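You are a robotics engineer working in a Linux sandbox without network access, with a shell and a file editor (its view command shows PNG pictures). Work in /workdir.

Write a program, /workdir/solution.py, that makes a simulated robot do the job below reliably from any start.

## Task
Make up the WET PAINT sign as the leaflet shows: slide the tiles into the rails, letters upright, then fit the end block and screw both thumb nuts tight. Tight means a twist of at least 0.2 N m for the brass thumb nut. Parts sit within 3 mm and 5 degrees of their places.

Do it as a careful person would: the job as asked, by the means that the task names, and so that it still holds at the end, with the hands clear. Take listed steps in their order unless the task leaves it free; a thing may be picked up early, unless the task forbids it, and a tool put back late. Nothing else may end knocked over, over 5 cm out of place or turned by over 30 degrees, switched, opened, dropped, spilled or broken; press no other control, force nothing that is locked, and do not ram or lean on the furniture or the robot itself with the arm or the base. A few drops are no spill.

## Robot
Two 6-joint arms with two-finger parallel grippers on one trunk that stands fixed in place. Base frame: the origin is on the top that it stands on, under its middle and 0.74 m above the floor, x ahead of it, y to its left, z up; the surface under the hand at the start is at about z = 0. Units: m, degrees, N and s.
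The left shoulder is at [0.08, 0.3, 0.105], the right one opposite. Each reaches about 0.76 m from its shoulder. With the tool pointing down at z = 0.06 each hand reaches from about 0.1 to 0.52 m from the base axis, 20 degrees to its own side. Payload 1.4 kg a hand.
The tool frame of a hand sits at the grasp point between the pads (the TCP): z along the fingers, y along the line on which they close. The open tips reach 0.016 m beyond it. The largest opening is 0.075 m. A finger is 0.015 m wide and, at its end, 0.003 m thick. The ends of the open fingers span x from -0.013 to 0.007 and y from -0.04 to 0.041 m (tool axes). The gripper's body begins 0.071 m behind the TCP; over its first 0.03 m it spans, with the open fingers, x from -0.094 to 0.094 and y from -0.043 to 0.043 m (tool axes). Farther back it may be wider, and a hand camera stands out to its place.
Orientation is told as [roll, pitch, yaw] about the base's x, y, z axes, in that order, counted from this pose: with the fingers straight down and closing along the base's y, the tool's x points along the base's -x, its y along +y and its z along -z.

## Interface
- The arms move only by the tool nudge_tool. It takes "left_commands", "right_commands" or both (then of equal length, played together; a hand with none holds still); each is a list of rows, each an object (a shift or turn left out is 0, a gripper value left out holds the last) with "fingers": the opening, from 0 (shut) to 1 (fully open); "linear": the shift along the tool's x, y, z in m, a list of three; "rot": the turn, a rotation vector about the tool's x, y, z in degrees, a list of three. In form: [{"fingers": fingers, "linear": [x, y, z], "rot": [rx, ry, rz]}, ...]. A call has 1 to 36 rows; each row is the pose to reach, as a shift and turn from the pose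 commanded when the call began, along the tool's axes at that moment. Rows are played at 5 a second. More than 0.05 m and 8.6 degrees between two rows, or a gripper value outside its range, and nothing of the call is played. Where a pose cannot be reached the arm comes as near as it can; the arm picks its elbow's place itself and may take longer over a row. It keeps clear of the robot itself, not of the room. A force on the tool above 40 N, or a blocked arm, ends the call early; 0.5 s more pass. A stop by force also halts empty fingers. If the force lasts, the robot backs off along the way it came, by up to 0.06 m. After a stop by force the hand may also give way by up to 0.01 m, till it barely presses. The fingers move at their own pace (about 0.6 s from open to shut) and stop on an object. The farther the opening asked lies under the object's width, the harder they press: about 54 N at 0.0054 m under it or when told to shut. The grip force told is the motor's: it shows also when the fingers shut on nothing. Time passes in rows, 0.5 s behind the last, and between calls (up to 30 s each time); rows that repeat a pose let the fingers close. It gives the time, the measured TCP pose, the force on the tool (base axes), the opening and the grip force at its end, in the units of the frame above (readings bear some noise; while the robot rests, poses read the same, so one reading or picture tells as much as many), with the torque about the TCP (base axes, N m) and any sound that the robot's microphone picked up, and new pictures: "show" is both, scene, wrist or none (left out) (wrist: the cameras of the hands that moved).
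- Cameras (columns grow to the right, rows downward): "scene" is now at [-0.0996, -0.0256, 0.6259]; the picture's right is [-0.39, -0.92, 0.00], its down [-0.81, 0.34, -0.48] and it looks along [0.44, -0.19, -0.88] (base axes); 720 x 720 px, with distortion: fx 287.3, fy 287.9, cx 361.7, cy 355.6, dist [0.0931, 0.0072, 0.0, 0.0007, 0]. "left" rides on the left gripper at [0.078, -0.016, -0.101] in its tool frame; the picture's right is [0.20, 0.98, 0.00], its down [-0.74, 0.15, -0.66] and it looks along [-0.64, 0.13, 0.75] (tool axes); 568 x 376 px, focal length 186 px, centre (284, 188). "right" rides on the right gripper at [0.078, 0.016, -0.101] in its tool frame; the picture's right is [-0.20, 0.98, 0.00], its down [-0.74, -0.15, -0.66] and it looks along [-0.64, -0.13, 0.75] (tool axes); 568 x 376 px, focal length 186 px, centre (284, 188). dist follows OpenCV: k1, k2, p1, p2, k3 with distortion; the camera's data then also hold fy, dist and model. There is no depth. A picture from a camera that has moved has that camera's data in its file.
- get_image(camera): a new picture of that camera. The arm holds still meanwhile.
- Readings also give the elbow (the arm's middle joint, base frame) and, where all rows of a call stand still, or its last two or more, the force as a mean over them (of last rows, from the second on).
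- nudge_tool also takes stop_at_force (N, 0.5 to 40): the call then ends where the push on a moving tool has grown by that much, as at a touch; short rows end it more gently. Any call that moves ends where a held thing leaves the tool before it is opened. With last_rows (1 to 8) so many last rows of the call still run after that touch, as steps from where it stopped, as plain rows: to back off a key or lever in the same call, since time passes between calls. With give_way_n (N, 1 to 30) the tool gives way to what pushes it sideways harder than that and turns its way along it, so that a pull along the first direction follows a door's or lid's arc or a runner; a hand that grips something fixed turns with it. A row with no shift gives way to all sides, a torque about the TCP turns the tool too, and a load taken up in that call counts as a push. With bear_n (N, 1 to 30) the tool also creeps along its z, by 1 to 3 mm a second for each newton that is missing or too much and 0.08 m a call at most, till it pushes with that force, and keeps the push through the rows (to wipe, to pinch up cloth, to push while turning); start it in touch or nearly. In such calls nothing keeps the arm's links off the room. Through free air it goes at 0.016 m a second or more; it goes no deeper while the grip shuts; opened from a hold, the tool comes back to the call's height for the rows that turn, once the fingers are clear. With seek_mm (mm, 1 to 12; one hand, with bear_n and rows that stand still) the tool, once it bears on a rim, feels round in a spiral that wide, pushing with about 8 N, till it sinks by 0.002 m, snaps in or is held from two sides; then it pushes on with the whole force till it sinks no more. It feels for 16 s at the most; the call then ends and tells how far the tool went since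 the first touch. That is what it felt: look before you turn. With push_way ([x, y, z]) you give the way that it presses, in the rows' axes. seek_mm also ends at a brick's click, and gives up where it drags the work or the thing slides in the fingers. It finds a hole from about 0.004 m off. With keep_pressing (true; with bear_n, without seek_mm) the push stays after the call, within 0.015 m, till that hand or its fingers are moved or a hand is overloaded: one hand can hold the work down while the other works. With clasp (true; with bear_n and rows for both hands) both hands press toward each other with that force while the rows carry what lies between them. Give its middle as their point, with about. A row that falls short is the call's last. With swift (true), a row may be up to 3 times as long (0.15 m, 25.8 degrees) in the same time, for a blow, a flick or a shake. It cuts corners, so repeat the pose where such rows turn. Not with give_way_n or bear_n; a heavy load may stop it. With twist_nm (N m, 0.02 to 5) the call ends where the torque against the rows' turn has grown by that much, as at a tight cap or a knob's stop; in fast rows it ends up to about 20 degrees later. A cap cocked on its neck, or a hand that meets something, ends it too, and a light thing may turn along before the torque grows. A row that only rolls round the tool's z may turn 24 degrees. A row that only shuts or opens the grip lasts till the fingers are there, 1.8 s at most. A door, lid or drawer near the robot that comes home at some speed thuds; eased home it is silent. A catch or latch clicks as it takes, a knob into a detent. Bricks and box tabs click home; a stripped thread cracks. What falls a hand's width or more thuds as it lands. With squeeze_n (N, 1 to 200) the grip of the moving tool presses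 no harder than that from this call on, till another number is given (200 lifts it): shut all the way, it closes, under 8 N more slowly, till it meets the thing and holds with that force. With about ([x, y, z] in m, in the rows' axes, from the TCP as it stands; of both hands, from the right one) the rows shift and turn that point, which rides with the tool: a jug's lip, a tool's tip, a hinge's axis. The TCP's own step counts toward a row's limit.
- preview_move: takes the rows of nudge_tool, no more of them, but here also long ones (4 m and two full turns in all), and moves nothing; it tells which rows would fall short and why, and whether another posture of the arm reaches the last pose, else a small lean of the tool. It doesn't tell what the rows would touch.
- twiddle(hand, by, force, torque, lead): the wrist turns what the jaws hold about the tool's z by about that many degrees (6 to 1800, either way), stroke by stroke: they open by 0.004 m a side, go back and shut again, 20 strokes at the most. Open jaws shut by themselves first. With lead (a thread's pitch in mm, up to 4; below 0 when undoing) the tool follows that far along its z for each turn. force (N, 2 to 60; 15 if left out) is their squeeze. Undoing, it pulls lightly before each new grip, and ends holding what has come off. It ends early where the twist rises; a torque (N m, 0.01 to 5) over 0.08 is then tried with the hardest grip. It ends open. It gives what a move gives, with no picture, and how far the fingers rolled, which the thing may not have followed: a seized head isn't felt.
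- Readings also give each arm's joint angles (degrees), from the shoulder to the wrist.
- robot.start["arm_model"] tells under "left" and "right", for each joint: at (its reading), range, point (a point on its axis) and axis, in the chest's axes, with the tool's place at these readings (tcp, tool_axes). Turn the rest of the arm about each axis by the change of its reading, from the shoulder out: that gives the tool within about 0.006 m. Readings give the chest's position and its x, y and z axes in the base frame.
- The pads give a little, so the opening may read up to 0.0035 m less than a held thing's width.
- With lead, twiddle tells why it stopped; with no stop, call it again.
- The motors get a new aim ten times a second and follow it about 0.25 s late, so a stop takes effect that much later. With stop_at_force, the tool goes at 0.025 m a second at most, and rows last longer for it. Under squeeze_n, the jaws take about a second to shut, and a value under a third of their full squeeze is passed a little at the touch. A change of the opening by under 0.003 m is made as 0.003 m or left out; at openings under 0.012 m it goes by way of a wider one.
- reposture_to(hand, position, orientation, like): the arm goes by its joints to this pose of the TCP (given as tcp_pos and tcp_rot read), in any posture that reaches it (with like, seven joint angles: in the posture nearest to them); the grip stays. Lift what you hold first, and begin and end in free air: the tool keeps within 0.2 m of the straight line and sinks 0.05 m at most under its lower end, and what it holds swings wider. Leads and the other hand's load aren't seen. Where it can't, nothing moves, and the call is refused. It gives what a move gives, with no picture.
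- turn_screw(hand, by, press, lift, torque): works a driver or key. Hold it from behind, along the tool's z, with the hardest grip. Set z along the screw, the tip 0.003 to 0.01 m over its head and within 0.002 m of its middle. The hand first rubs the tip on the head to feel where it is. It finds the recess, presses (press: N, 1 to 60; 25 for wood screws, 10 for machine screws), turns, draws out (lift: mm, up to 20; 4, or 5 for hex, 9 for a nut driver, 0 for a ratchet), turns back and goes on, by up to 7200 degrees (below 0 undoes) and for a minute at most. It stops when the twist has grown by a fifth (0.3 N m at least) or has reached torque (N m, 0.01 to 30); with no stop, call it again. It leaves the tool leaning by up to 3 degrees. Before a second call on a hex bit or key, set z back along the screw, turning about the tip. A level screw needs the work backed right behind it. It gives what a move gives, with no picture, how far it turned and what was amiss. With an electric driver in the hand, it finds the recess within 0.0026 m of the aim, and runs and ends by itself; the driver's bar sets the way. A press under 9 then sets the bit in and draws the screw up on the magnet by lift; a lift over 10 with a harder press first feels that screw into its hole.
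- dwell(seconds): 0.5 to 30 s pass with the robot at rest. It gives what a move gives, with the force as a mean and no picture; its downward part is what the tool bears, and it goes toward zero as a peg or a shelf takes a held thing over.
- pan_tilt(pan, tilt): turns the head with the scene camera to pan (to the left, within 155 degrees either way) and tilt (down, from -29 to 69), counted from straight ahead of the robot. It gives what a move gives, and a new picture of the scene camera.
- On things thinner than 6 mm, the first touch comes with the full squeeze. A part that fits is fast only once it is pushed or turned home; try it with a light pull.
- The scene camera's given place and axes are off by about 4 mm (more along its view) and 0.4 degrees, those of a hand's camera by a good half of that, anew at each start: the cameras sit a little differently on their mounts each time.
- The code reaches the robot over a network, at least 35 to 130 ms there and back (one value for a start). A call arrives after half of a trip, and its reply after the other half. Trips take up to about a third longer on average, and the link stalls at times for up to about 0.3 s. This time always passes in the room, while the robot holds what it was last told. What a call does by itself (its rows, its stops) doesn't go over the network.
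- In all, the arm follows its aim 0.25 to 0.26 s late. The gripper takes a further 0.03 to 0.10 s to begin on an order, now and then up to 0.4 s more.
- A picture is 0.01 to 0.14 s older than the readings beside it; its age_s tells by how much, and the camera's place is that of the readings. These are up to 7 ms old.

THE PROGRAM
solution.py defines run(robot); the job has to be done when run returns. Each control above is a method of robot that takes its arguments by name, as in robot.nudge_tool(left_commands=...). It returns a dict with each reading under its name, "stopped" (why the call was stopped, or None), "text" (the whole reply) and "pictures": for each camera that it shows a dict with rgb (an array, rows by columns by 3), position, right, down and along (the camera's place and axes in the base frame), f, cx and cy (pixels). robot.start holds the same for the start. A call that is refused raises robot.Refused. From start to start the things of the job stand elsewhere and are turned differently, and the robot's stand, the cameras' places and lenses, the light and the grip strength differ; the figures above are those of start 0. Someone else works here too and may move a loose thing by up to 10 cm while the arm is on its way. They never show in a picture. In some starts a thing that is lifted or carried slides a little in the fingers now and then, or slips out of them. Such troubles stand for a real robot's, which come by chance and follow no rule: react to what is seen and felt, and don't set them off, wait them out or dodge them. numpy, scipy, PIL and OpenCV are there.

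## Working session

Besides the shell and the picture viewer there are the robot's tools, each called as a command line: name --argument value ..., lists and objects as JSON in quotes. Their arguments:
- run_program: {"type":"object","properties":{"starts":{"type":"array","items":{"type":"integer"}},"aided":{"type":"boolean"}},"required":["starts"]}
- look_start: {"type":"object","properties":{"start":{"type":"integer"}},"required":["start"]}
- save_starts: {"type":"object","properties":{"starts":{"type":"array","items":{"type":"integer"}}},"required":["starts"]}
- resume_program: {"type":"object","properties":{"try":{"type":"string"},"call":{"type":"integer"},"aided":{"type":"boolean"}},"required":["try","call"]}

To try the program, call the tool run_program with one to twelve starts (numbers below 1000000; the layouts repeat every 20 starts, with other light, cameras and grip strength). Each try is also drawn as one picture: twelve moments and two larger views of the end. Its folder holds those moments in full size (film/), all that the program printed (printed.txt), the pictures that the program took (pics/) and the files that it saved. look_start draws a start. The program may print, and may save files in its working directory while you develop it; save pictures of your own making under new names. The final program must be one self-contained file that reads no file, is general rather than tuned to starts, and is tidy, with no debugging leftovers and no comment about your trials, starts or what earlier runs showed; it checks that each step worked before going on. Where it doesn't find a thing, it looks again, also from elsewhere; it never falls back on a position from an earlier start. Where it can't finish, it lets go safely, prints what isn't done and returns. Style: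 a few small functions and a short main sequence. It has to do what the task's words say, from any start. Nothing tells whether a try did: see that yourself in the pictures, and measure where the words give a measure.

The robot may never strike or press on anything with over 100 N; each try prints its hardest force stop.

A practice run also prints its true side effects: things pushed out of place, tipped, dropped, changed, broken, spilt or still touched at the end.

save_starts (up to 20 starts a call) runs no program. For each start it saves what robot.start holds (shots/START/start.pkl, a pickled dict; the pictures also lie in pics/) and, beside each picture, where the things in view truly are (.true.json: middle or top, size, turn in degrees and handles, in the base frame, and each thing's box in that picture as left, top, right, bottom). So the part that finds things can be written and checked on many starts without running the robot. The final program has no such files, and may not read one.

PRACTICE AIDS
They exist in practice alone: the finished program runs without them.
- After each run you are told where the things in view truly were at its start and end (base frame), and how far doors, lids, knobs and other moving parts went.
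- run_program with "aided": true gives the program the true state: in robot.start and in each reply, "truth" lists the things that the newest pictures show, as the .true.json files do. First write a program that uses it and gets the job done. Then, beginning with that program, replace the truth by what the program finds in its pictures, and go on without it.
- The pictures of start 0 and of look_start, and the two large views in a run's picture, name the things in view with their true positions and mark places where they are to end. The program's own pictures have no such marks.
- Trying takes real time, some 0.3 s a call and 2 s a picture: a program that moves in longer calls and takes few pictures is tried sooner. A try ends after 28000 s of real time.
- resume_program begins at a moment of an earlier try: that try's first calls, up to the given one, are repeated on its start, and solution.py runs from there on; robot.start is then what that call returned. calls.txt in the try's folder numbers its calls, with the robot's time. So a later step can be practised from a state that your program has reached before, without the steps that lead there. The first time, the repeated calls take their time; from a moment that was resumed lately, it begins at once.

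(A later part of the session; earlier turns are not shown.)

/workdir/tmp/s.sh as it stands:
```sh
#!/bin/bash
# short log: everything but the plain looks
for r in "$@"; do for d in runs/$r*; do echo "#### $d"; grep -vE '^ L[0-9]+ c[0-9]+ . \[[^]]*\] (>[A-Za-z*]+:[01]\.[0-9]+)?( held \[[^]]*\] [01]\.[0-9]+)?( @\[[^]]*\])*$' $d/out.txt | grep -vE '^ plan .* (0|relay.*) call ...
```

run_program --starts '[143,127,148,137,138,131,124,149,136,120]'

```text
start 143: the program ran to its end; ended at 1077 s after 601 calls; force stops 0; side effects: none; picture: runs/035_start143/film.png
truly, at the start (base frame, m): railed sign board middle [0.3, 0.074, 0.019], turned -148.0 degrees; diamond tile middle [0.424, 0.416, 0.011], turned -88.0 degrees; letter w tile middle [0.46, -0.195, 0.011], turned -81.0 degrees; letter e tile middle [0.335, 0.503, 0.011], turned -88.0 degrees; letter t tile middle [0.252, 0.411, 0.011], turned -88.0 degrees; diamond tile middle [0.387, -0.282, 0.011], turned -81.0 degrees; letter p tile middle [0.249, 0.501, 0.011], turned -88.0 degrees; letter a tile middle [0.472, -0.269, 0.011], turned -81.0 degrees; letter i tile middle [0.421, 0.506, 0.011], turned -88.0 degrees; letter n tile middle [0.338, 0.413, 0.011], turned -88.0 degrees; letter t tile middle [0.375, -0.208, 0.011], turned -81.0 degrees; end block middle [0.428, -0.354, 0.01], turned -81.0 degrees; brass thumb nut middle [0.253, -0.116, 0.007], turned 81.0 degrees; brass thumb nut middle [0.069, -0.171, 0.007], turned -136.0 degrees; end block tray middle [0.387, -0.285, 0.007], turned -81.0 degrees; tile tray middle [0.336, 0.458, 0.007], turned -88.0 degrees
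truly, at the end (base frame, m): railed sign board middle [0.299, 0.073, 0.019], turned -148.0 degrees; diamond tile middle [0.244, -0.003, 0.021], turned -148.0 degrees; letter w tile middle [0.356, 0.067, 0.021], turned -148.0 degrees; letter e tile middle [0.319, 0.043, 0.021], turned -148.0 degrees; letter t tile middle [0.206, 0.058, 0.021], turned -148.0 degrees; diamond tile middle [0.394, 0.09, 0.021], turned -148.0 degrees; letter p tile middle [0.356, 0.151, 0.021], turned -148.0 degrees; letter a tile middle [0.318, 0.128, 0.021], turned -148.0 degrees; letter i tile middle [0.281, 0.104, 0.021], turned -148.0 degrees; letter n tile middle [0.244, 0.081, 0.021], turned -148.0 degrees; letter t tile middle [0.282, 0.02, 0.021], turned -148.0 degrees; end block middle [0.183, 0.002, 0.02], turned 32.0 degrees; brass thumb nut middle [0.222, -0.061, 0.033], turned 81.0 degrees; brass thumb nut middle [0.069, -0.171, 0.007], turned -136.0 degrees; orange t-shirt middle [0.297, -0.54, 0.035], its own corners (two of the hem, then the upper outer ends) [[0.216, -0.535, 0.002], [0.292, -0.517, 0.001], [0.313, -0.638, 0.001], [0.236, -0.467, 0.003]], the middle of its top edge [0.389, -0.593, 0.002], 17% lying open; tile tray middle [0.336, 0.458, 0.007], turned -88.0 degrees

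start 127: the program ran to its end; ended at 1276 s after 743 calls; force stops 0; side effects: none; picture: runs/035_start127/film.png
truly, at the start (base frame, m): railed sign board middle [0.253, -0.006, 0.019], turned -161.0 degrees; diamond tile middle [0.35, 0.264, 0.011], turned -94.0 degrees; letter w tile middle [0.378, -0.375, 0.011], turned -95.0 degrees; letter e tile middle [0.27, 0.359, 0.011], turned -94.0 degrees; letter t tile middle [0.179, 0.275, 0.011], turned -94.0 degrees; diamond tile middle [0.286, -0.442, 0.011], turned -95.0 degrees; letter p tile middle [0.184, 0.365, 0.011], turned -94.0 degrees; letter a tile middle [0.371, -0.449, 0.011], turned -95.0 degrees; letter i tile middle [0.356, 0.354, 0.011], turned -94.0 degrees; letter n tile middle [0.264, 0.27, 0.011], turned -94.0 degrees; letter t tile middle [0.293, -0.367, 0.011], turned -95.0 degrees; end block middle [0.309, -0.521, 0.01], turned -95.0 degrees; brass thumb nut middle [0.206, -0.232, 0.007], turned -95.0 degrees; tile tray middle [0.267, 0.314, 0.007], turned -94.0 degrees; wet paint sign leaflet middle [0.554, -0.183, 0.133], turned -91.0 degrees; end block tray middle [0.286, -0.445, 0.007], turned -95.0 degrees
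truly, at the end (base frame, m): railed sign board middle [0.254, -0.006, 0.019], turned -161.0 degrees; diamond tile middle [0.349, -0.012, 0.021], turned -161.0 degrees; letter w tile middle [0.308, -0.026, 0.021], turned -161.0 degrees; letter e tile middle [0.266, -0.04, 0.021], turned -161.0 degrees; letter t tile middle [0.224, -0.054, 0.021], turned -161.0 degrees; diamond tile middle [0.182, -0.068, 0.021], turned -161.0 degrees; letter p tile middle [0.326, 0.056, 0.021], turned -161.0 degrees; letter a tile middle [0.285, 0.042, 0.021], turned -161.0 degrees; letter i tile middle [0.243, 0.028, 0.021], turned -161.0 degrees; letter n tile middle [0.201, 0.014, 0.021], turned -161.0 degrees; letter t tile middle [0.16, 0.0, 0.021], turned -161.0 degrees; end block middle [0.123, -0.049, 0.02], turned 19.0 degrees; brass thumb nut middle [0.222, -0.402, 0.011], turned -60.0 degrees; brass thumb nut middle [0.148, -0.12, 0.033], turned -106.0 degrees; end block tray middle [0.286, -0.445, 0.007], turned -95.0 degrees; tile tray middle [0.267, 0.314, 0.007], turned -94.0 degrees

start 148: the program ran to its end; ended at 1547 s after 822 calls; force stops 0; side effects: none; picture: runs/035_start148/film.png
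truly, at the start (base frame, m): railed sign board middle [0.262, -0.098, 0.019], turned 174.0 degrees; diamond tile middle [0.426, 0.102, 0.011], turned -93.0 degrees; letter w tile middle [0.401, -0.38, 0.011], turned -86.0 degrees; letter e tile middle [0.344, 0.196, 0.011], turned -93.0 degrees; letter t tile middle [0.254, 0.11, 0.011], turned -93.0 degrees; diamond tile middle [0.32, -0.461, 0.011], turned -86.0 degrees; letter p tile middle [0.258, 0.2, 0.011], turned -93.0 degrees; letter a tile middle [0.406, -0.455, 0.011], turned -86.0 degrees; letter i tile middle [0.43, 0.192, 0.011], turned -93.0 degrees; letter n tile middle [0.34, 0.106, 0.011], turned -93.0 degrees; letter t tile middle [0.315, -0.386, 0.011], turned -86.0 degrees; end block middle [0.355, -0.536, 0.01], turned -86.0 degrees; brass thumb nut middle [0.211, -0.399, 0.011], turned 118.0 degrees; brass thumb nut middle [0.23, -0.47, 0.011], turned 94.0 degrees; end block tray middle [0.32, -0.464, 0.007], turned -86.0 degrees; tile tray middle [0.342, 0.151, 0.007], turned -93.0 degrees
truly, at the end (base frame, m): railed sign board middle [0.262, -0.099, 0.019], turned 175.0 degrees; diamond tile middle [0.347, -0.143, 0.021], turned 175.0 degrees; letter w tile middle [0.303, -0.139, 0.021], turned 175.0 degrees; letter e tile middle [0.26, -0.136, 0.021], turned 175.0 degrees; letter t tile middle [0.216, -0.132, 0.021], turned 175.0 degrees; diamond tile middle [0.172, -0.128, 0.021], turned 175.0 degrees; letter p tile middle [0.353, -0.071, 0.021], turned 175.0 degrees; letter a tile middle [0.31, -0.068, 0.021], turned 175.0 degrees; letter i tile middle [0.266, -0.064, 0.021], turned 175.0 degrees; letter n tile middle [0.222, -0.06, 0.021], turned 175.0 degrees; letter t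 tile middle [0.178, -0.056, 0.021], turned 175.0 degrees; end block middle [0.126, -0.088, 0.02], turned -5.0 degrees; brass thumb nut middle [0.119, -0.161, 0.033], turned 83.0 degrees; brass thumb nut middle [0.132, -0.014, 0.033], turned 60.0 degrees; orange t-shirt middle [0.297, -0.74, 0.035], its own corners (two of the hem, then the upper outer ends) [[0.216, -0.735, 0.002], [0.292, -0.717, 0.001], [0.313, -0.838, 0.001], [0.236, -0.667, 0.003]], the middle of its top edge [0.389, -0.793, 0.002], 17% lying open; end block tray middle [0.32, -0.464, 0.007], turned -86.0 degrees

start 137: the program ran to its end; ended at 842 s after 500 calls; force stops 0; side effects: none; picture: runs/035_start137/film.png
truly, at the start (base frame, m): railed sign board middle [0.274, -0.051, 0.019], turned 178.0 degrees; diamond tile middle [0.42, 0.307, 0.011], turned -85.0 degrees; letter w tile middle [0.45, -0.296, 0.011], turned -86.0 degrees; letter e tile middle [0.326, 0.389, 0.011], turned -85.0 degrees; letter t tile middle [0.249, 0.291, 0.011], turned -85.0 degrees; diamond tile middle [0.369, -0.377, 0.011], turned -86.0 degrees; letter p tile middle [0.24, 0.381, 0.011], turned -85.0 degrees; letter a tile middle [0.455, -0.371, 0.011], turned -86.0 degrees; letter i tile middle [0.412, 0.397, 0.011], turned -85.0 degrees; letter n tile middle [0.335, 0.299, 0.011], turned -85.0 degrees; letter t tile middle [0.364, -0.302, 0.011], turned -86.0 degrees; end block middle [0.404, -0.452, 0.01], turned -86.0 degrees; brass thumb nut middle [0.147, -0.241, 0.007], turned -101.0 degrees; brass thumb nut middle [0.217, -0.225, 0.007], turned 91.0 degrees; tile tray middle [0.33, 0.344, 0.007], turned -85.0 degrees; end block tray middle [0.369, -0.38, 0.007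], turned -86.0 degrees
truly, at the end (base frame, m): railed sign board middle [0.274, -0.051, 0.019], turned 178.0 degrees; diamond tile middle [0.186, -0.084, 0.021], turned 178.0 degrees; letter w tile middle [0.318, -0.088, 0.021], turned 178.0 degrees; letter e tile middle [0.274, -0.087, 0.021], turned 178.0 degrees; letter t tile middle [0.188, -0.012, 0.021], turned 178.0 degrees; diamond tile middle [0.362, -0.089, 0.021], turned 178.0 degrees; letter p tile middle [0.364, -0.017, 0.021], turned 178.0 degrees; letter a tile middle [0.32, -0.016, 0.021], turned 178.0 degrees; letter i tile middle [0.276, -0.015, 0.021], turned 178.0 degrees; letter n tile middle [0.232, -0.013, 0.021], turned 178.0 degrees; letter t tile middle [0.23, -0.085, 0.021], turned 178.0 degrees; end block middle [0.138, -0.046, 0.02], turned -2.0 degrees; brass thumb nut middle [0.147, -0.241, 0.007], turned -101.0 degrees; brass thumb nut middle [0.217, -0.225, 0.007], turned 91.0 degrees; end block tray middle [0.369, -0.38, 0.007], turned -86.0 degrees; tile tray middle [0.33, 0.344, 0.007], turned -85.0 degrees

start 138: the program ran to its end; ended at 1215 s after 674 calls; force stops 0; side effects: none; picture: runs/035_start138/film.png
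truly, at the start (base frame, m): railed sign board middle [0.304, -0.09, 0.019], turned -177.0 degrees; diamond tile middle [0.431, 0.143, 0.011], turned -101.0 degrees; letter w tile middle [0.396, -0.355, 0.011], turned -86.0 degrees; letter e tile middle [0.363, 0.248, 0.011], turned -101.0 degrees; letter t tile middle [0.262, 0.175, 0.011], turned -101.0 degrees; diamond tile middle [0.316, -0.436, 0.011], turned -86.0 degrees; letter p tile middle [0.279, 0.264, 0.011], turned -101.0 degrees; letter a tile middle [0.402, -0.429, 0.011], turned -86.0 degrees; letter i tile middle [0.448, 0.231, 0.011], turned -101.0 degrees; letter n tile middle [0.346, 0.159, 0.011], turned -101.0 degrees; letter t tile middle [0.31, -0.361, 0.011], turned -86.0 degrees; end block middle [0.352, -0.51, 0.01], turned -86.0 degrees; brass thumb nut middle [0.198, -0.237, 0.007], turned -118.0 degrees; tile tray middle [0.355, 0.203, 0.007], turned -101.0 degrees; end block tray middle [0.316, -0.439, 0.007], turned -86.0 degrees; wet paint sign leaflet middle [0.629, -0.146, 0.133], turned -91.0 degrees
truly, at the end (base frame, m): railed sign board middle [0.303, -0.09, 0.019], turned -177.0 degrees; diamond tile middle [0.394, -0.122, 0.021], turned -177.0 degrees; letter w tile middle [0.35, -0.124, 0.021], turned -177.0 degrees; letter e tile middle [0.306, -0.126, 0.021], turned -177.0 degrees; letter t tile middle [0.262, -0.128, 0.021], turned -177.0 degrees; diamond tile middle [0.218, -0.13, 0.021], turned -177.0 degrees; letter p tile middle [0.39, -0.05, 0.021], turned -177.0 degrees; letter a tile middle [0.346, -0.052, 0.021], turned -177.0 degrees; letter i tile middle [0.302, -0.054, 0.021], turned -177.0 degrees; letter n tile middle [0.258, -0.057, 0.021],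 turned -177.0 degrees; letter t tile middle [0.214, -0.059, 0.021], turned -177.0 degrees; end block middle [0.166, -0.096, 0.02], turned 3.0 degrees; brass thumb nut middle [0.17, -0.17, 0.033], turned -147.0 degrees; brass thumb nut middle [0.222, -0.455, 0.011], turned -16.0 degrees; orange t-shirt middle [0.297, -0.74, 0.035], its own corners (two of the hem, then the upper outer ends) [[0.216, -0.735, 0.002], [0.292, -0.717, 0.001], [0.313, -0.838, 0.001], [0.236, -0.667, 0.003]], the middle of its top edge [0.389, -0.793, 0.002], 17% lying open; end block tray middle [0.316, -0.439, 0.007], turned -86.0 degrees

start 131: the program ran to its end; ended at 1617 s after 862 calls; force stops 0; side effects: none; picture: runs/035_start131/film.png
truly, at the start (base frame, m): railed sign board middle [0.304, -0.133, 0.019], turned -105.0 degrees; diamond tile middle [0.443, 0.147, 0.011], turned -94.0 degrees; letter w tile middle [0.414, -0.374, 0.011], turned -84.0 degrees; letter e tile middle [0.363, 0.243, 0.011], turned -94.0 degrees; letter t tile middle [0.272, 0.159, 0.011], turned -94.0 degrees; diamond tile middle [0.337, -0.459, 0.011], turned -84.0 degrees; letter p tile middle [0.278, 0.249, 0.011], turned -94.0 degrees; letter a tile middle [0.422, -0.449, 0.011], turned -84.0 degrees; letter i tile middle [0.449, 0.237, 0.011], turned -94.0 degrees; letter n tile middle [0.358, 0.153, 0.011], turned -94.0 degrees; letter t tile middle [0.329, -0.384, 0.011], turned -84.0 degrees; end block middle [0.376, -0.532, 0.01], turned -84.0 degrees; brass thumb nut middle [0.234, -0.379, 0.011], turned 81.0 degrees; tile tray middle [0.361, 0.198, 0.007], turned -94.0 degrees; end block tray middle [0.337, -0.462, 0.007], turned -84.0 degrees;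 wet paint sign leaflet middle [0.631, -0.107, 0.133], turned -90.0 degrees
truly, at the end (base frame, m): railed sign board middle [0.306, -0.135, 0.019], turned -104.0 degrees; diamond tile middle [0.319, -0.228, 0.021], turned -104.0 degrees; letter w tile middle [0.352, -0.1, 0.021], turned -104.0 degrees; letter e tile middle [0.341, -0.143, 0.021], turned -104.0 degrees; letter t tile middle [0.25, -0.21, 0.021], turned -104.0 degrees; diamond tile middle [0.363, -0.057, 0.021], turned -104.0 degrees; letter p tile middle [0.293, -0.04, 0.021], turned -104.0 degrees; letter a tile middle [0.283, -0.082, 0.021], turned -104.0 degrees; letter i tile middle [0.272, -0.125, 0.021], turned -104.0 degrees; letter n tile middle [0.261, -0.168, 0.021], turned -104.0 degrees; letter t tile middle [0.33, -0.185, 0.021], turned -104.0 degrees; end block middle [0.273, -0.268, 0.02], turned -104.0 degrees; brass thumb nut middle [0.344, -0.285, 0.033], turned 127.0 degrees; brass thumb nut middle [0.201, -0.249, 0.033], turned -60.0 degrees; orange t-shirt middle [0.297, -0.74, 0.035], its own corners (two of the hem, then the upper outer ends) [[0.216, -0.735, 0.002], [0.292, -0.717, 0.001], [0.313, -0.838, 0.001], [0.236, -0.667, 0.003]], the middle of its top edge [0.389, -0.793, 0.002], 17% lying open; end block tray middle [0.337, -0.462, 0.007], turned -84.0 degrees

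start 124: the program ran to its end; ended at 1541 s after 906 calls; force stops 0; side effects: none; picture: runs/035_start124/film.png
truly, at the start (base frame, m): railed sign board middle [0.393, -0.105, 0.019], turned 87.0 degrees; diamond tile middle [0.418, 0.169, 0.011], turned -85.0 degrees; letter w tile middle [0.438, -0.38, 0.011], turned -89.0 degrees; letter e tile middle [0.325, 0.252, 0.011], turned -85.0 degrees; letter t tile middle [0.247, 0.155, 0.011], turned -85.0 degrees; diamond tile middle [0.354, -0.457, 0.011], turned -89.0 degrees; letter p tile middle [0.239, 0.244, 0.011], turned -85.0 degrees; letter a tile middle [0.44, -0.455, 0.011], turned -89.0 degrees; letter i tile middle [0.411, 0.259, 0.011], turned -85.0 degrees; letter n tile middle [0.333, 0.162, 0.011], turned -85.0 degrees; letter t tile middle [0.352, -0.382, 0.011], turned -89.0 degrees; end block middle [0.386, -0.533, 0.01], turned -89.0 degrees; brass thumb nut middle [0.247, -0.275, 0.007], turned -129.0 degrees; tile tray middle [0.329, 0.207, 0.007], turned -85.0 degrees; end block tray middle [0.354, -0.46, 0.007], turned -89.0 degrees; wet paint sign leaflet middle [0.623, -0.082, 0.133], turned -90.0 degrees
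truly, at the end (base frame, m): railed sign board middle [0.393, -0.104, 0.019], turned 87.0 degrees; diamond tile middle [0.352, -0.191, 0.021], turned 87.0 degrees; letter w tile middle [0.354, -0.147, 0.021], turned 87.0 degrees; letter e tile middle [0.357, -0.103, 0.021], turned 87.0 degrees; letter t tile middle [0.359, -0.059, 0.021], turned 87.0 degrees; diamond tile middle [0.362, -0.015, 0.021], turned 87.0 degrees; letter p tile middle [0.423, -0.195, 0.021], turned 87.0 degrees; letter a tile middle [0.426, -0.151, 0.021], turned 87.0 degrees; letter i tile middle [0.428, -0.107, 0.021], turned 87.0 degrees; letter n tile middle [0.431, -0.063, 0.021], turned 87.0 degrees; letter t tile middle [0.434, -0.019, 0.021], turned 87.0 degrees; end block middle [0.401, 0.032, 0.02], turned -93.0 degrees; brass thumb nut middle [0.327, 0.037, 0.033], turned -132.0 degrees; brass thumb nut middle [0.153, -0.347, 0.007], turned 37.0 degrees; tile tray middle [0.329, 0.207, 0.007], turned -85.0 degrees; wet paint sign leaflet middle [0.619, 0.2, 0.133], turned -100.0 degrees

start 149: the program ran to its end; ended at 1023 s after 611 calls; force stops 0; side effects: none; picture: runs/035_start149/film.png
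truly, at the start (base frame, m): railed sign board middle [0.279, 0.121, 0.019], turned -5.0 degrees; diamond tile middle [0.437, 0.405, 0.011], turned -81.0 degrees; letter w tile middle [0.465, -0.187, 0.011], turned -85.0 degrees; letter e tile middle [0.338, 0.481, 0.011], turned -81.0 degrees; letter t tile middle [0.267, 0.379, 0.011], turned -81.0 degrees; diamond tile middle [0.386, -0.269, 0.011], turned -85.0 degrees; letter p tile middle [0.253, 0.467, 0.011], turned -81.0 degrees; letter a tile middle [0.471, -0.262, 0.011], turned -85.0 degrees; letter i tile middle [0.423, 0.494, 0.011], turned -81.0 degrees; letter n tile middle [0.352, 0.392, 0.011], turned -81.0 degrees; letter t tile middle [0.38, -0.194, 0.011], turned -85.0 degrees; end block middle [0.421, -0.343, 0.01], turned -85.0 degrees; brass thumb nut middle [0.267, -0.191, 0.011], turned -125.0 degrees; brass thumb nut middle [0.12, -0.132, 0.007], turned -35.0 degrees; end block tray middle [0.386, -0.272, 0.007], turned -85.0 degrees; tile tray middle [0.345, 0.436, 0.007], turned -81.0 degrees
truly, at the end (base frame, m): railed sign board middle [0.279, 0.121, 0.019], turned -5.0 degrees; diamond tile middle [0.193, 0.164, 0.021], turned -5.0 degrees; letter w tile middle [0.237, 0.16, 0.021], turned -5.0 degrees; letter e tile middle [0.281, 0.157, 0.021], turned -5.0 degrees; letter t tile middle [0.363, 0.078, 0.021], turned -4.0 degrees; diamond tile middle [0.369, 0.149, 0.021], turned -5.0 degrees; letter p tile middle [0.187, 0.093, 0.021], turned -4.0 degrees; letter a tile middle [0.231, 0.089, 0.021], turned -4.0 degrees; letter i tile middle [0.275, 0.085, 0.021], turned -4.0 degrees; letter n tile middle [0.319, 0.081, 0.021], turned -4.0 degrees; letter t tile middle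 [0.325, 0.153, 0.021], turned -5.0 degrees; end block middle [0.416, 0.11, 0.02], turned -5.0 degrees; brass thumb nut middle [0.267, -0.191, 0.011], turned -125.0 degrees; brass thumb nut middle [0.12, -0.132, 0.007], turned -35.0 degrees; wet paint sign leaflet middle [0.63, 0.113, 0.133], turned -89.0 degrees; orange t-shirt middle [0.297, -0.54, 0.035], its own corners (two of the hem, then the upper outer ends) [[0.216, -0.535, 0.002], [0.292, -0.517, 0.001], [0.313, -0.638, 0.001], [0.236, -0.467, 0.003]], the middle of its top edge [0.389, -0.593, 0.002], 17% lying open

start 136: the program ran to its end; ended at 968 s after 599 calls; force stops 0; side effects: none; picture: runs/035_start136/film.png
truly, at the start (base frame, m): railed sign board middle [0.254, 0.107, 0.019], turned 6.0 degrees; diamond tile middle [0.395, 0.39, 0.011], turned -98.0 degrees; letter w tile middle [0.408, -0.219, 0.011], turned -91.0 degrees; letter e tile middle [0.322, 0.491, 0.011], turned -98.0 degrees; diamond tile middle [0.321, -0.293, 0.011], turned -91.0 degrees; letter p tile middle [0.236, 0.502, 0.011], turned -98.0 degrees; letter a tile middle [0.407, -0.294, 0.011], turned -91.0 degrees; letter i tile middle [0.407, 0.479, 0.011], turned -98.0 degrees; letter n tile middle [0.31, 0.402, 0.011], turned -98.0 degrees; letter t tile middle [0.322, -0.218, 0.011], turned -91.0 degrees; end block middle [0.35, -0.37, 0.01], turned -91.0 degrees; brass thumb nut middle [0.256, -0.228, 0.011], turned 74.0 degrees; brass thumb nut middle [0.096, -0.106, 0.007], turned -44.0 degrees; end block tray middle [0.321, -0.296, 0.007], turned -91.0 degrees; tile tray middle [0.316, 0.446, 0.007], turned -98.0 degrees; orange t-shirt middle [0.297, -0.54, 0.035], its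 own corners (two of the hem, then the upper outer ends) [[0.216, -0.535, 0.002], [0.292, -0.517, 0.001], [0.313, -0.638, 0.001], [0.236, -0.467, 0.003]], the middle of its top edge [0.389, -0.593, 0.002], 17% lying open
truly, at the end (base frame, m): railed sign board middle [0.254, 0.107, 0.019], turned 6.0 degrees; diamond tile middle [0.162, 0.134, 0.021], turned 6.0 degrees; letter w tile middle [0.206, 0.138, 0.021], turned 6.0 degrees; letter e tile middle [0.25, 0.143, 0.021], turned 6.0 degrees; letter t tile middle [0.293, 0.147, 0.021], turned 6.0 degrees; diamond tile middle [0.337, 0.151, 0.021], turned 6.0 degrees; letter p tile middle [0.17, 0.062, 0.021], turned 6.0 degrees; letter a tile middle [0.213, 0.067, 0.021], turned 6.0 degrees; letter i tile middle [0.257, 0.071, 0.021], turned 6.0 degrees; letter n tile middle [0.301, 0.076, 0.021], turned 6.0 degrees; letter t tile middle [0.345, 0.08, 0.021], turned 6.0 degrees; end block middle [0.39, 0.121, 0.02], turned 6.0 degrees; brass thumb nut middle [0.256, -0.228, 0.011], turned 74.0 degrees; brass thumb nut middle [0.096, -0.106, 0.007], turned -44.0 degrees; wet paint sign leaflet middle [0.605, 0.031, 0.133], turned -89.0 degrees; orange t-shirt middle [0.297, -0.54, 0.035], its own corners (two of the hem, then the upper outer ends) [[0.216, -0.535, 0.002], [0.292, -0.517, 0.001], [0.313, -0.638, 0.001], [0.236, -0.467, 0.003]], the middle of its top edge [0.389, -0.593, 0.002], 17% lying open

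start 120: the program ran to its end; ended at 942 s after 584 calls; force stops 0; side effects: none; picture: runs/035_start120/film.png
truly, at the start (base frame, m): railed sign board middle [0.305, -0.224, 0.019], turned 41.0 degrees; diamond tile middle [0.434, 0.081, 0.011], turned -88.0 degrees; letter w tile middle [0.465, -0.526, 0.011], turned -97.0 degrees; letter e tile middle [0.345, 0.169, 0.011], turned -88.0 degrees; letter t tile middle [0.262, 0.076, 0.011], turned -88.0 degrees; diamond tile middle [0.371, -0.59, 0.011], turned -97.0 degrees; letter p tile middle [0.259, 0.166, 0.011], turned -88.0 degrees; letter a tile middle [0.457, -0.6, 0.011], turned -97.0 degrees; letter i tile middle [0.431, 0.171, 0.011], turned -88.0 degrees; letter n tile middle [0.348, 0.079, 0.011], turned -88.0 degrees; letter t tile middle [0.38, -0.516, 0.011], turned -97.0 degrees; end block middle [0.392, -0.67, 0.01], turned -97.0 degrees; brass thumb nut middle [0.106, -0.461, 0.007], turned -152.0 degrees; brass thumb nut middle [0.257, -0.564, 0.011], turned -47.0 degrees; tile tray middle [0.346, 0.124, 0.007], turned -88.0 degrees; end block tray middle [0.371, -0.593, 0.007], turned -97.0 degrees
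truly, at the end (base frame, m): railed sign board middle [0.305, -0.224, 0.019], turned 40.0 degrees; diamond tile middle [0.214, -0.254, 0.021], turned 40.0 degrees; letter w tile middle [0.247, -0.226, 0.021], turned 40.0 degrees; letter e tile middle [0.281, -0.197, 0.021], turned 40.0 degrees; letter t tile middle [0.314, -0.169, 0.021], turned 40.0 degrees; diamond tile middle [0.348, -0.14, 0.021], turned 40.0 degrees; letter p tile middle [0.261, -0.31, 0.021], turned 40.0 degrees; letter a tile middle [0.294, -0.281, 0.021], turned 40.0 degrees; letter i tile middle [0.328, -0.252, 0.021], turned 40.0 degrees; letter n tile middle [0.361, -0.224, 0.021], turned 40.0 degrees; letter t tile middle [0.395, -0.195, 0.021], turned 40.0 degrees; end block middle [0.409, -0.136, 0.02], turned -140.0 degrees; brass thumb nut middle [0.256, -0.564, 0.011], turned -45.0 degrees; end block tray middle [0.371, -0.593, 0.007], turned -97.0 degrees; orange t-shirt middle [0.297, -0.84, 0.035], its own corners (two of the hem, then the upper outer ends) [[0.216, -0.835, 0.002], [0.292, -0.817, 0.001], [0.313, -0.938, 0.001], [0.236, -0.767, 0.003]], the middle of its top edge [0.389, -0.893, 0.002], 17% lying open
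```

```bash
cd /workdir; ls runs | tail -15; cat tmp/q.sh; tmp/q.sh 035 | head -150
```

```text
034_start114
034_start115
034_start119
034_start129
034_start132
035_start120
035_start124
035_start127
035_start131
035_start136
035_start137
035_start138
035_start143
035_start148
035_start149
#!/bin/bash
# very short log
for r in "$@"; do /workdir/tmp/s.sh $r | grep -v '^ L' | grep -v "^ plan .* calls [0-9]\{1,2\}$" | grep -v '^ S[0-9]* \|^ cal \|^== \|^ plan block\|effort\|^The sign' | python3 -c "
import sys,re,numpy as np
for l in sys.stdin:
    l=l.rstrip()
    if 'settle left' in l:
        v=np.array(re.search(r'\[(.*)\]',l).group(1).split(),float)
        if abs(v[:3]).max()<2.2 and abs(v[3:]).max()<2: continue
    if l.startswith((' strokes','  wring')): print(l.strip().replace('strokes','|'),end=' '); continue
    print(l[:150])
"; done
#### runs/035_start120
   settle left [ 0.3  0.3  2.5 -0.1  0.   0.2] 4
   settle left [-0.2 -0.5 -7.1 -0.1  0.1 -0. ] 5
   settle left [ 0.3  0.3 -6.3 -0.   0.  -0.1] 5
   settle left [-0.5  0.4 -6.4 -0.1  0.2  0.2] 5
a thumb nut: the nut does not catch
Traceback (most recent call last):
  File "solution.py", line 1593, in run
    try: _run(_Robot(robot))
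         ~~~~^^^^^^^^^^^^^^^
  File "solution.py", line 1490, in run
    maker.persist("a thumb nut", maker.fit_nut, y)
    ~~~~~~~~~~~~~^^^^^^^^^^^^^^^^^^^^^^^^^^^^^^^^^
  File "solution.py", line 1554, in _p
    r=_ps(self,name,step,*a)
  File "solution.py", line 1240, in persist
    return step(*args)
  File "solution.py", line 1398, in fit_nut
    nut = started[0] if started else self.start_nut(y)
                                     ~~~~~~~~~~~~~~^^^
  File "solution.py", line 1410, in start_nut
    arm, _, place = self.fetch(nut, places)
                    ~~~~~~~~~~^^^^^^^^^^^^^
  File "solution.py", line 1182, in fetch
    arm, grip, opening, goal = plan_move(self.arms, self.bench.things, part, goals, self.setbacks)
                               ~~~~~~~~~^^^^^^^^^^^^^^^^^^^^^^^^^^^^^^^^^^^^^^^^^^^^^^^^^^^^^^^^^^
  File "solution.py", line 1548, in plan_move
    c=_T[2]; arm,grip,op,goal=_pm(arms,things,part,places,chance)
                              ~~~^^^^^^^^^^^^^^^^^^^^^^^^^^^^^^^^
  File "solution.py", line 1054, in plan_move
    sites, put = np.concatenate([places, spots]), np.concatenate([put, there + leans + onward], 1)
                 ~~~~~~~~~~~~~~^^^^^^^^^^^^^^^^^
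ValueError: all the input array dimensions except for the concatenation axis must match exactly, but along dimension 1, the array at index 0 has size 
END t=942 calls 584 real 899
#### runs/035_start124
   settle left [ 0.2  0.4 -5.1 -0.   0.1 -0. ] 4
   settle left [ 0.2 -0.1 -5.2 -0.   0.   0.2] 4
tile 2 of *WET*: the right hand does not get to its place
   settle left [ 0.6 -0.9 -5.  -0.  -0.  -0.1] 5
| left lean 0 [315. 117.] wring 0.44/0.08 wring 0.37/0.08 Traceback (most recent call last):
  File "solution.py", line 1593, in run
    try: _run(_Robot(robot))
         ~~~~^^^^^^^^^^^^^^^
  File "solution.py", line 1490, in run
    maker.persist("a thumb nut", maker.fit_nut, y)
    ~~~~~~~~~~~~~^^^^^^^^^^^^^^^^^^^^^^^^^^^^^^^^^
  File "solution.py", line 1554, in _p
    r=_ps(self,name,step,*a)
  File "solution.py", line 1240, in persist
    return step(*args)
  File "solution.py", line 1398, in fit_nut
    nut = started[0] if started else self.start_nut(y)
                                     ~~~~~~~~~~~~~~^^^
  File "solution.py", line 1410, in start_nut
    arm, _, place = self.fetch(nut, places)
                    ~~~~~~~~~~^^^^^^^^^^^^^
  File "solution.py", line 1182, in fetch
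    arm, grip, opening, goal = plan_move(self.arms, self.bench.things, part, goals, self.setbacks)
                               ~~~~~~~~~^^^^^^^^^^^^^^^^^^^^^^^^^^^^^^^^^^^^^^^^^^^^^^^^^^^^^^^^^^
  File "solution.py", line 1548, in plan_move
    c=_T[2]; arm,grip,op,goal=_pm(arms,things,part,places,chance)
                              ~~~^^^^^^^^^^^^^^^^^^^^^^^^^^^^^^^^
  File "solution.py", line 1054, in plan_move
    sites, put = np.concatenate([places, spots]), np.concatenate([put, there + leans + onward], 1)
                 ~~~~~~~~~~~~~~^^^^^^^^^^^^^^^^^
ValueError: all the input array dimensions except for the concatenation axis must match exactly, but along dimension 1, the array at index 0 has size 
END t=1541 calls 906 real 1246
#### runs/035_start127
   settle left [ 3.2  1.4  0.3  0.7 -0.8 -0.3] 2
| right lean 8 [315. 117.] wring 0.40/0.06 wring 0.44/0.06 Traceback (most recent call last):
  File "solution.py", line 1593, in run
    try: _run(_Robot(robot))
         ~~~~^^^^^^^^^^^^^^^
  File "solution.py", line 1490, in run
    maker.persist("a thumb nut", maker.fit_nut, y)
    ~~~~~~~~~~~~~^^^^^^^^^^^^^^^^^^^^^^^^^^^^^^^^^
  File "solution.py", line 1554, in _p
    r=_ps(self,name,step,*a)
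  File "solution.py", line 1240, in persist
    return step(*args)
  File "solution.py", line 1398, in fit_nut
    nut = started[0] if started else self.start_nut(y)
                                     ~~~~~~~~~~~~~~^^^
  File "solution.py", line 1410, in start_nut
    arm, _, place = self.fetch(nut, places)
                    ~~~~~~~~~~^^^^^^^^^^^^^
  File "solution.py", line 1182, in fetch
    arm, grip, opening, goal = plan_move(self.arms, self.bench.things, part, goals, self.setbacks)
                               ~~~~~~~~~^^^^^^^^^^^^^^^^^^^^^^^^^^^^^^^^^^^^^^^^^^^^^^^^^^^^^^^^^^
  File "solution.py", line 1548, in plan_move
    c=_T[2]; arm,grip,op,goal=_pm(arms,things,part,places,chance)
                              ~~~^^^^^^^^^^^^^^^^^^^^^^^^^^^^^^^^
  File "solution.py", line 1054, in plan_move
    sites, put = np.concatenate([places, spots]), np.concatenate([put, there + leans + onward], 1)
                 ~~~~~~~~~~~~~~^^^^^^^^^^^^^^^^^
ValueError: all the input array dimensions except for the concatenation axis must match exactly, but along dimension 1, the array at index 0 has size 
END t=1275 calls 743 real 1080
#### runs/035_start131
   settle left [ 0.7  2.5 -0.   1.  -0.1 -0.2] 2
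   settle left [ 2.9  2.1  0.6  0.5 -0.8 -0.2] 2
| right lean 0 [210.  12.] wring 0.27/0.08 wring 0.44/0.08 wring 0.32/0.08 wring 0.36/0.08    !! call 711 ["right hand out of reach, : row 7 (row 7: the robot's body; short by 0.0 m and 6.0 degrees)"]
| right lean 8 [225.  27.] wring 0.30/0.10 wring 0.41/0.10 wring 0.39/0.10 END t=1617 calls 862 real 1405
#### runs/035_start136
   settle left [-0.6 -0.4  2.9 -0.3 -0.   0.2] 4
Traceback (most recent call last):
  File "solution.py", line 1593, in run
    try: _run(_Robot(robot))
         ~~~~^^^^^^^^^^^^^^^
  File "solution.py", line 1490, in run
    maker.persist("a thumb nut", maker.fit_nut, y)
    ~~~~~~~~~~~~~^^^^^^^^^^^^^^^^^^^^^^^^^^^^^^^^^
  File "solution.py", line 1554, in _p
    r=_ps(self,name,step,*a)
  File "solution.py", line 1240, in persist
    return step(*args)
  File "solution.py", line 1398, in fit_nut
    nut = started[0] if started else self.start_nut(y)
                                     ~~~~~~~~~~~~~~^^^
  File "solution.py", line 1410, in start_nut
    arm, _, place = self.fetch(nut, places)
                    ~~~~~~~~~~^^^^^^^^^^^^^
  File "solution.py", line 1182, in fetch
    arm, grip, opening, goal = plan_move(self.arms, self.bench.things, part, goals, self.setbacks)
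                               ~~~~~~~~~^^^^^^^^^^^^^^^^^^^^^^^^^^^^^^^^^^^^^^^^^^^^^^^^^^^^^^^^^^
  File "solution.py", line 1548, in plan_move
    c=_T[2]; arm,grip,op,goal=_pm(arms,things,part,places,chance)
                              ~~~^^^^^^^^^^^^^^^^^^^^^^^^^^^^^^^^
  File "solution.py", line 1054, in plan_move
    sites, put = np.concatenate([places, spots]), np.concatenate([put, there + leans + onward], 1)
                 ~~~~~~~~~~~~~~^^^^^^^^^^^^^^^^^
ValueError: all the input array dimensions except for the concatenation axis must match exactly, but along dimension 1, the array at index 0 has size 
END t=968 calls 599 real 857
#### runs/035_start137
Traceback (most recent call last):
  File "solution.py", line 1593, in run
    try: _run(_Robot(robot))
         ~~~~^^^^^^^^^^^^^^^
  File "solution.py", line 1490, in run
    maker.persist("a thumb nut", maker.fit_nut, y)
    ~~~~~~~~~~~~~^^^^^^^^^^^^^^^^^^^^^^^^^^^^^^^^^
  File "solution.py", line 1554, in _p
    r=_ps(self,name,step,*a)
  File "solution.py", line 1240, in persist
    return step(*args)
  File "solution.py", line 1398, in fit_nut
    nut = started[0] if started else self.start_nut(y)
                                     ~~~~~~~~~~~~~~^^^
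  File "solution.py", line 1410, in start_nut
    arm, _, place = self.fetch(nut, places)
BrokenPipeError: [Errno 32] Broken pipe
```

```bash
cd /workdir; diff -r src_v4 src
```

```text
diff -r src_v4/c_vision.py src/c_vision.py
85c85,86
<         return min(np.average(met[k], weights=np.minimum(contrast[k], 0.7)) for k in groups) if len(met) >= 15 else 0
---
>         weights = np.minimum(contrast, 0.7) ** 2
>         return min(np.average(met[k], weights=weights[k]) for k in groups) if len(met) >= 15 else 0
diff -r src_v4/e_arm.py src/e_arm.py
8a9
> POSTS = np.array([(0.1, 0.3), (0, 0), (0.1, -0.3)])
156c157
<         self.robot, self.parked = robot, False
---
>         self.robot, self.parked, self.barred = robot, False, False
196c197,198
<             self.aim = self.read if reply["stopped"] or "out of reach" in reply["text"] else part[-1]
---
>             self.barred = "out of reach" in reply["text"]
>             self.aim = self.read if reply["stopped"] or self.barred else part[-1]
254c256,257
<         short = self.settle(goal, within, tries)
---
>         self.settle(goal, within, tries)
>         short = self.settle(goal, spread(3, 2.5, 4, 4), 4)
287,288c290,291
<     def can(self, poses, opening):
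<         """Whether the robot itself is out of the way at these true poses, and some millimetres round them."""
---
>     def can(self, poses, opening, margin):
>         """Whether the robot itself is out of the way at these true poses, even this much nearer to its posts."""
293,294c296,297
<         shifts = itertools.cycle(frame((x * 6 * MM, y * 6 * MM, 0)) for x, y in ((1, 0), (0, 1), (-1, 0), (0, -1)))
<         tested = [next(shifts) @ T for T in np.repeat(poses, 4 if len(poses) < 5 else 3, 0)]
---
>         tested = [frame((*margin * gap / norm(gap), 0)) @ T
>                   for T in poses for gap in sorted(POSTS - T[:2, 3], key=norm)[:2]]
diff -r src_v4/f_plan.py src/f_plan.py
51c51
< def easiest(arms, costs, sites, grips, width, source=None, openings=None):
---
> def easiest(arms, costs, sites, grips, width, source=None, openings=None, margin=6 * MM):
61c61
<             known[key] = arm.can(poses, opening)
---
>             known[key] = arm.can(poses, opening, margin)
diff -r src_v4/g_steps.py src/g_steps.py
190c190,191
< NUT_OPENING, TIGHT = 42 * MM, 0.24
---
> NUT_OPENING, STARTING_TURN = 42 * MM, np.arange(0, 71, 10)
> TIGHT, AMPLY_TIGHT = 0.24, 0.33
348c349
<         places = np.array([round_stud(y, STUD_TOP + 3, (turn, turn - 35, turn - 70)) for turn in range(0, 360, 30)])
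---
>         places = np.array([round_stud(y, STUD_TOP + 3, turn - STARTING_TURN) for turn in range(0, 360, 30)])
350c351
<         turns, origin = yaw_of(place[0]) - np.arange(0, 71, 10), arm.came_from
---
>         turns, origin = yaw_of(place[0]) - STARTING_TURN, arm.came_from
365c366
<         arcs = [np.linspace(start, start - span, 7) for span in (198, 160, 120, 80, 50) for start in range(0, 360, 15)]
---
>         arcs = [start - np.linspace(0, span, 13) for span in (198, 160, 120, 80, 50) for start in range(0, 360, 15)]
371c372
<         arm, site, grip = easiest(self.arms, costs, sites, grips, NUT_OPENING)
---
>         arm, site, grip = easiest(self.arms, costs, sites, grips, NUT_OPENING, margin=(12 - self.setbacks) * MM)
383c384
<                 wrung.append(self.wring(arm))
---
>                 wrung.append(self.wring(arm, np.median(frictions) + AMPLY_TIGHT))
404,405c405,406
<     def wring(self, arm):
<         """Turns the gripped nut on in small steps, as far as the wrist goes; returns the highest twist felt."""
---
>     def wring(self, arm, enough):
>         """Turns the nut on in small steps, up to a twist, a slip or the wrist's end; returns the highest twist."""
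408c409,411
<             if most > 0.5 or arm.inward * arm.joints[5] > arm.limits[5, 1] - np.radians(9):
---
>             if arm.barred:
>                 raise Trouble("the robot itself is in the way of the turn")
>             if arm.inward * arm.joints[5] > arm.limits[5, 1] - np.radians(9):
411a415,416
>             if most > enough or arm.twist < most - 0.12:
>                 break
diff -r src_v4/z_debug.py src/z_debug.py
73,74c73,74
< def _w(self,arm):
<     m=_wr(self,arm); print('  wring %.2f'%m); return m
---
> def _w(self,arm,e):
>     m=_wr(self,arm,e); print('  wring %.2f/%.2f'%(m,e-AMPLY_TIGHT)); return m
106c106
<     def c(self,poses,op):
---
>     def c(self,poses,op,mg):
110c110
<         old=self.robot; self.robot=P(); ok=can(self,poses,op); self.robot=old
---
>         old=self.robot; self.robot=P(); ok=can(self,poses,op,mg); self.robot=old
```

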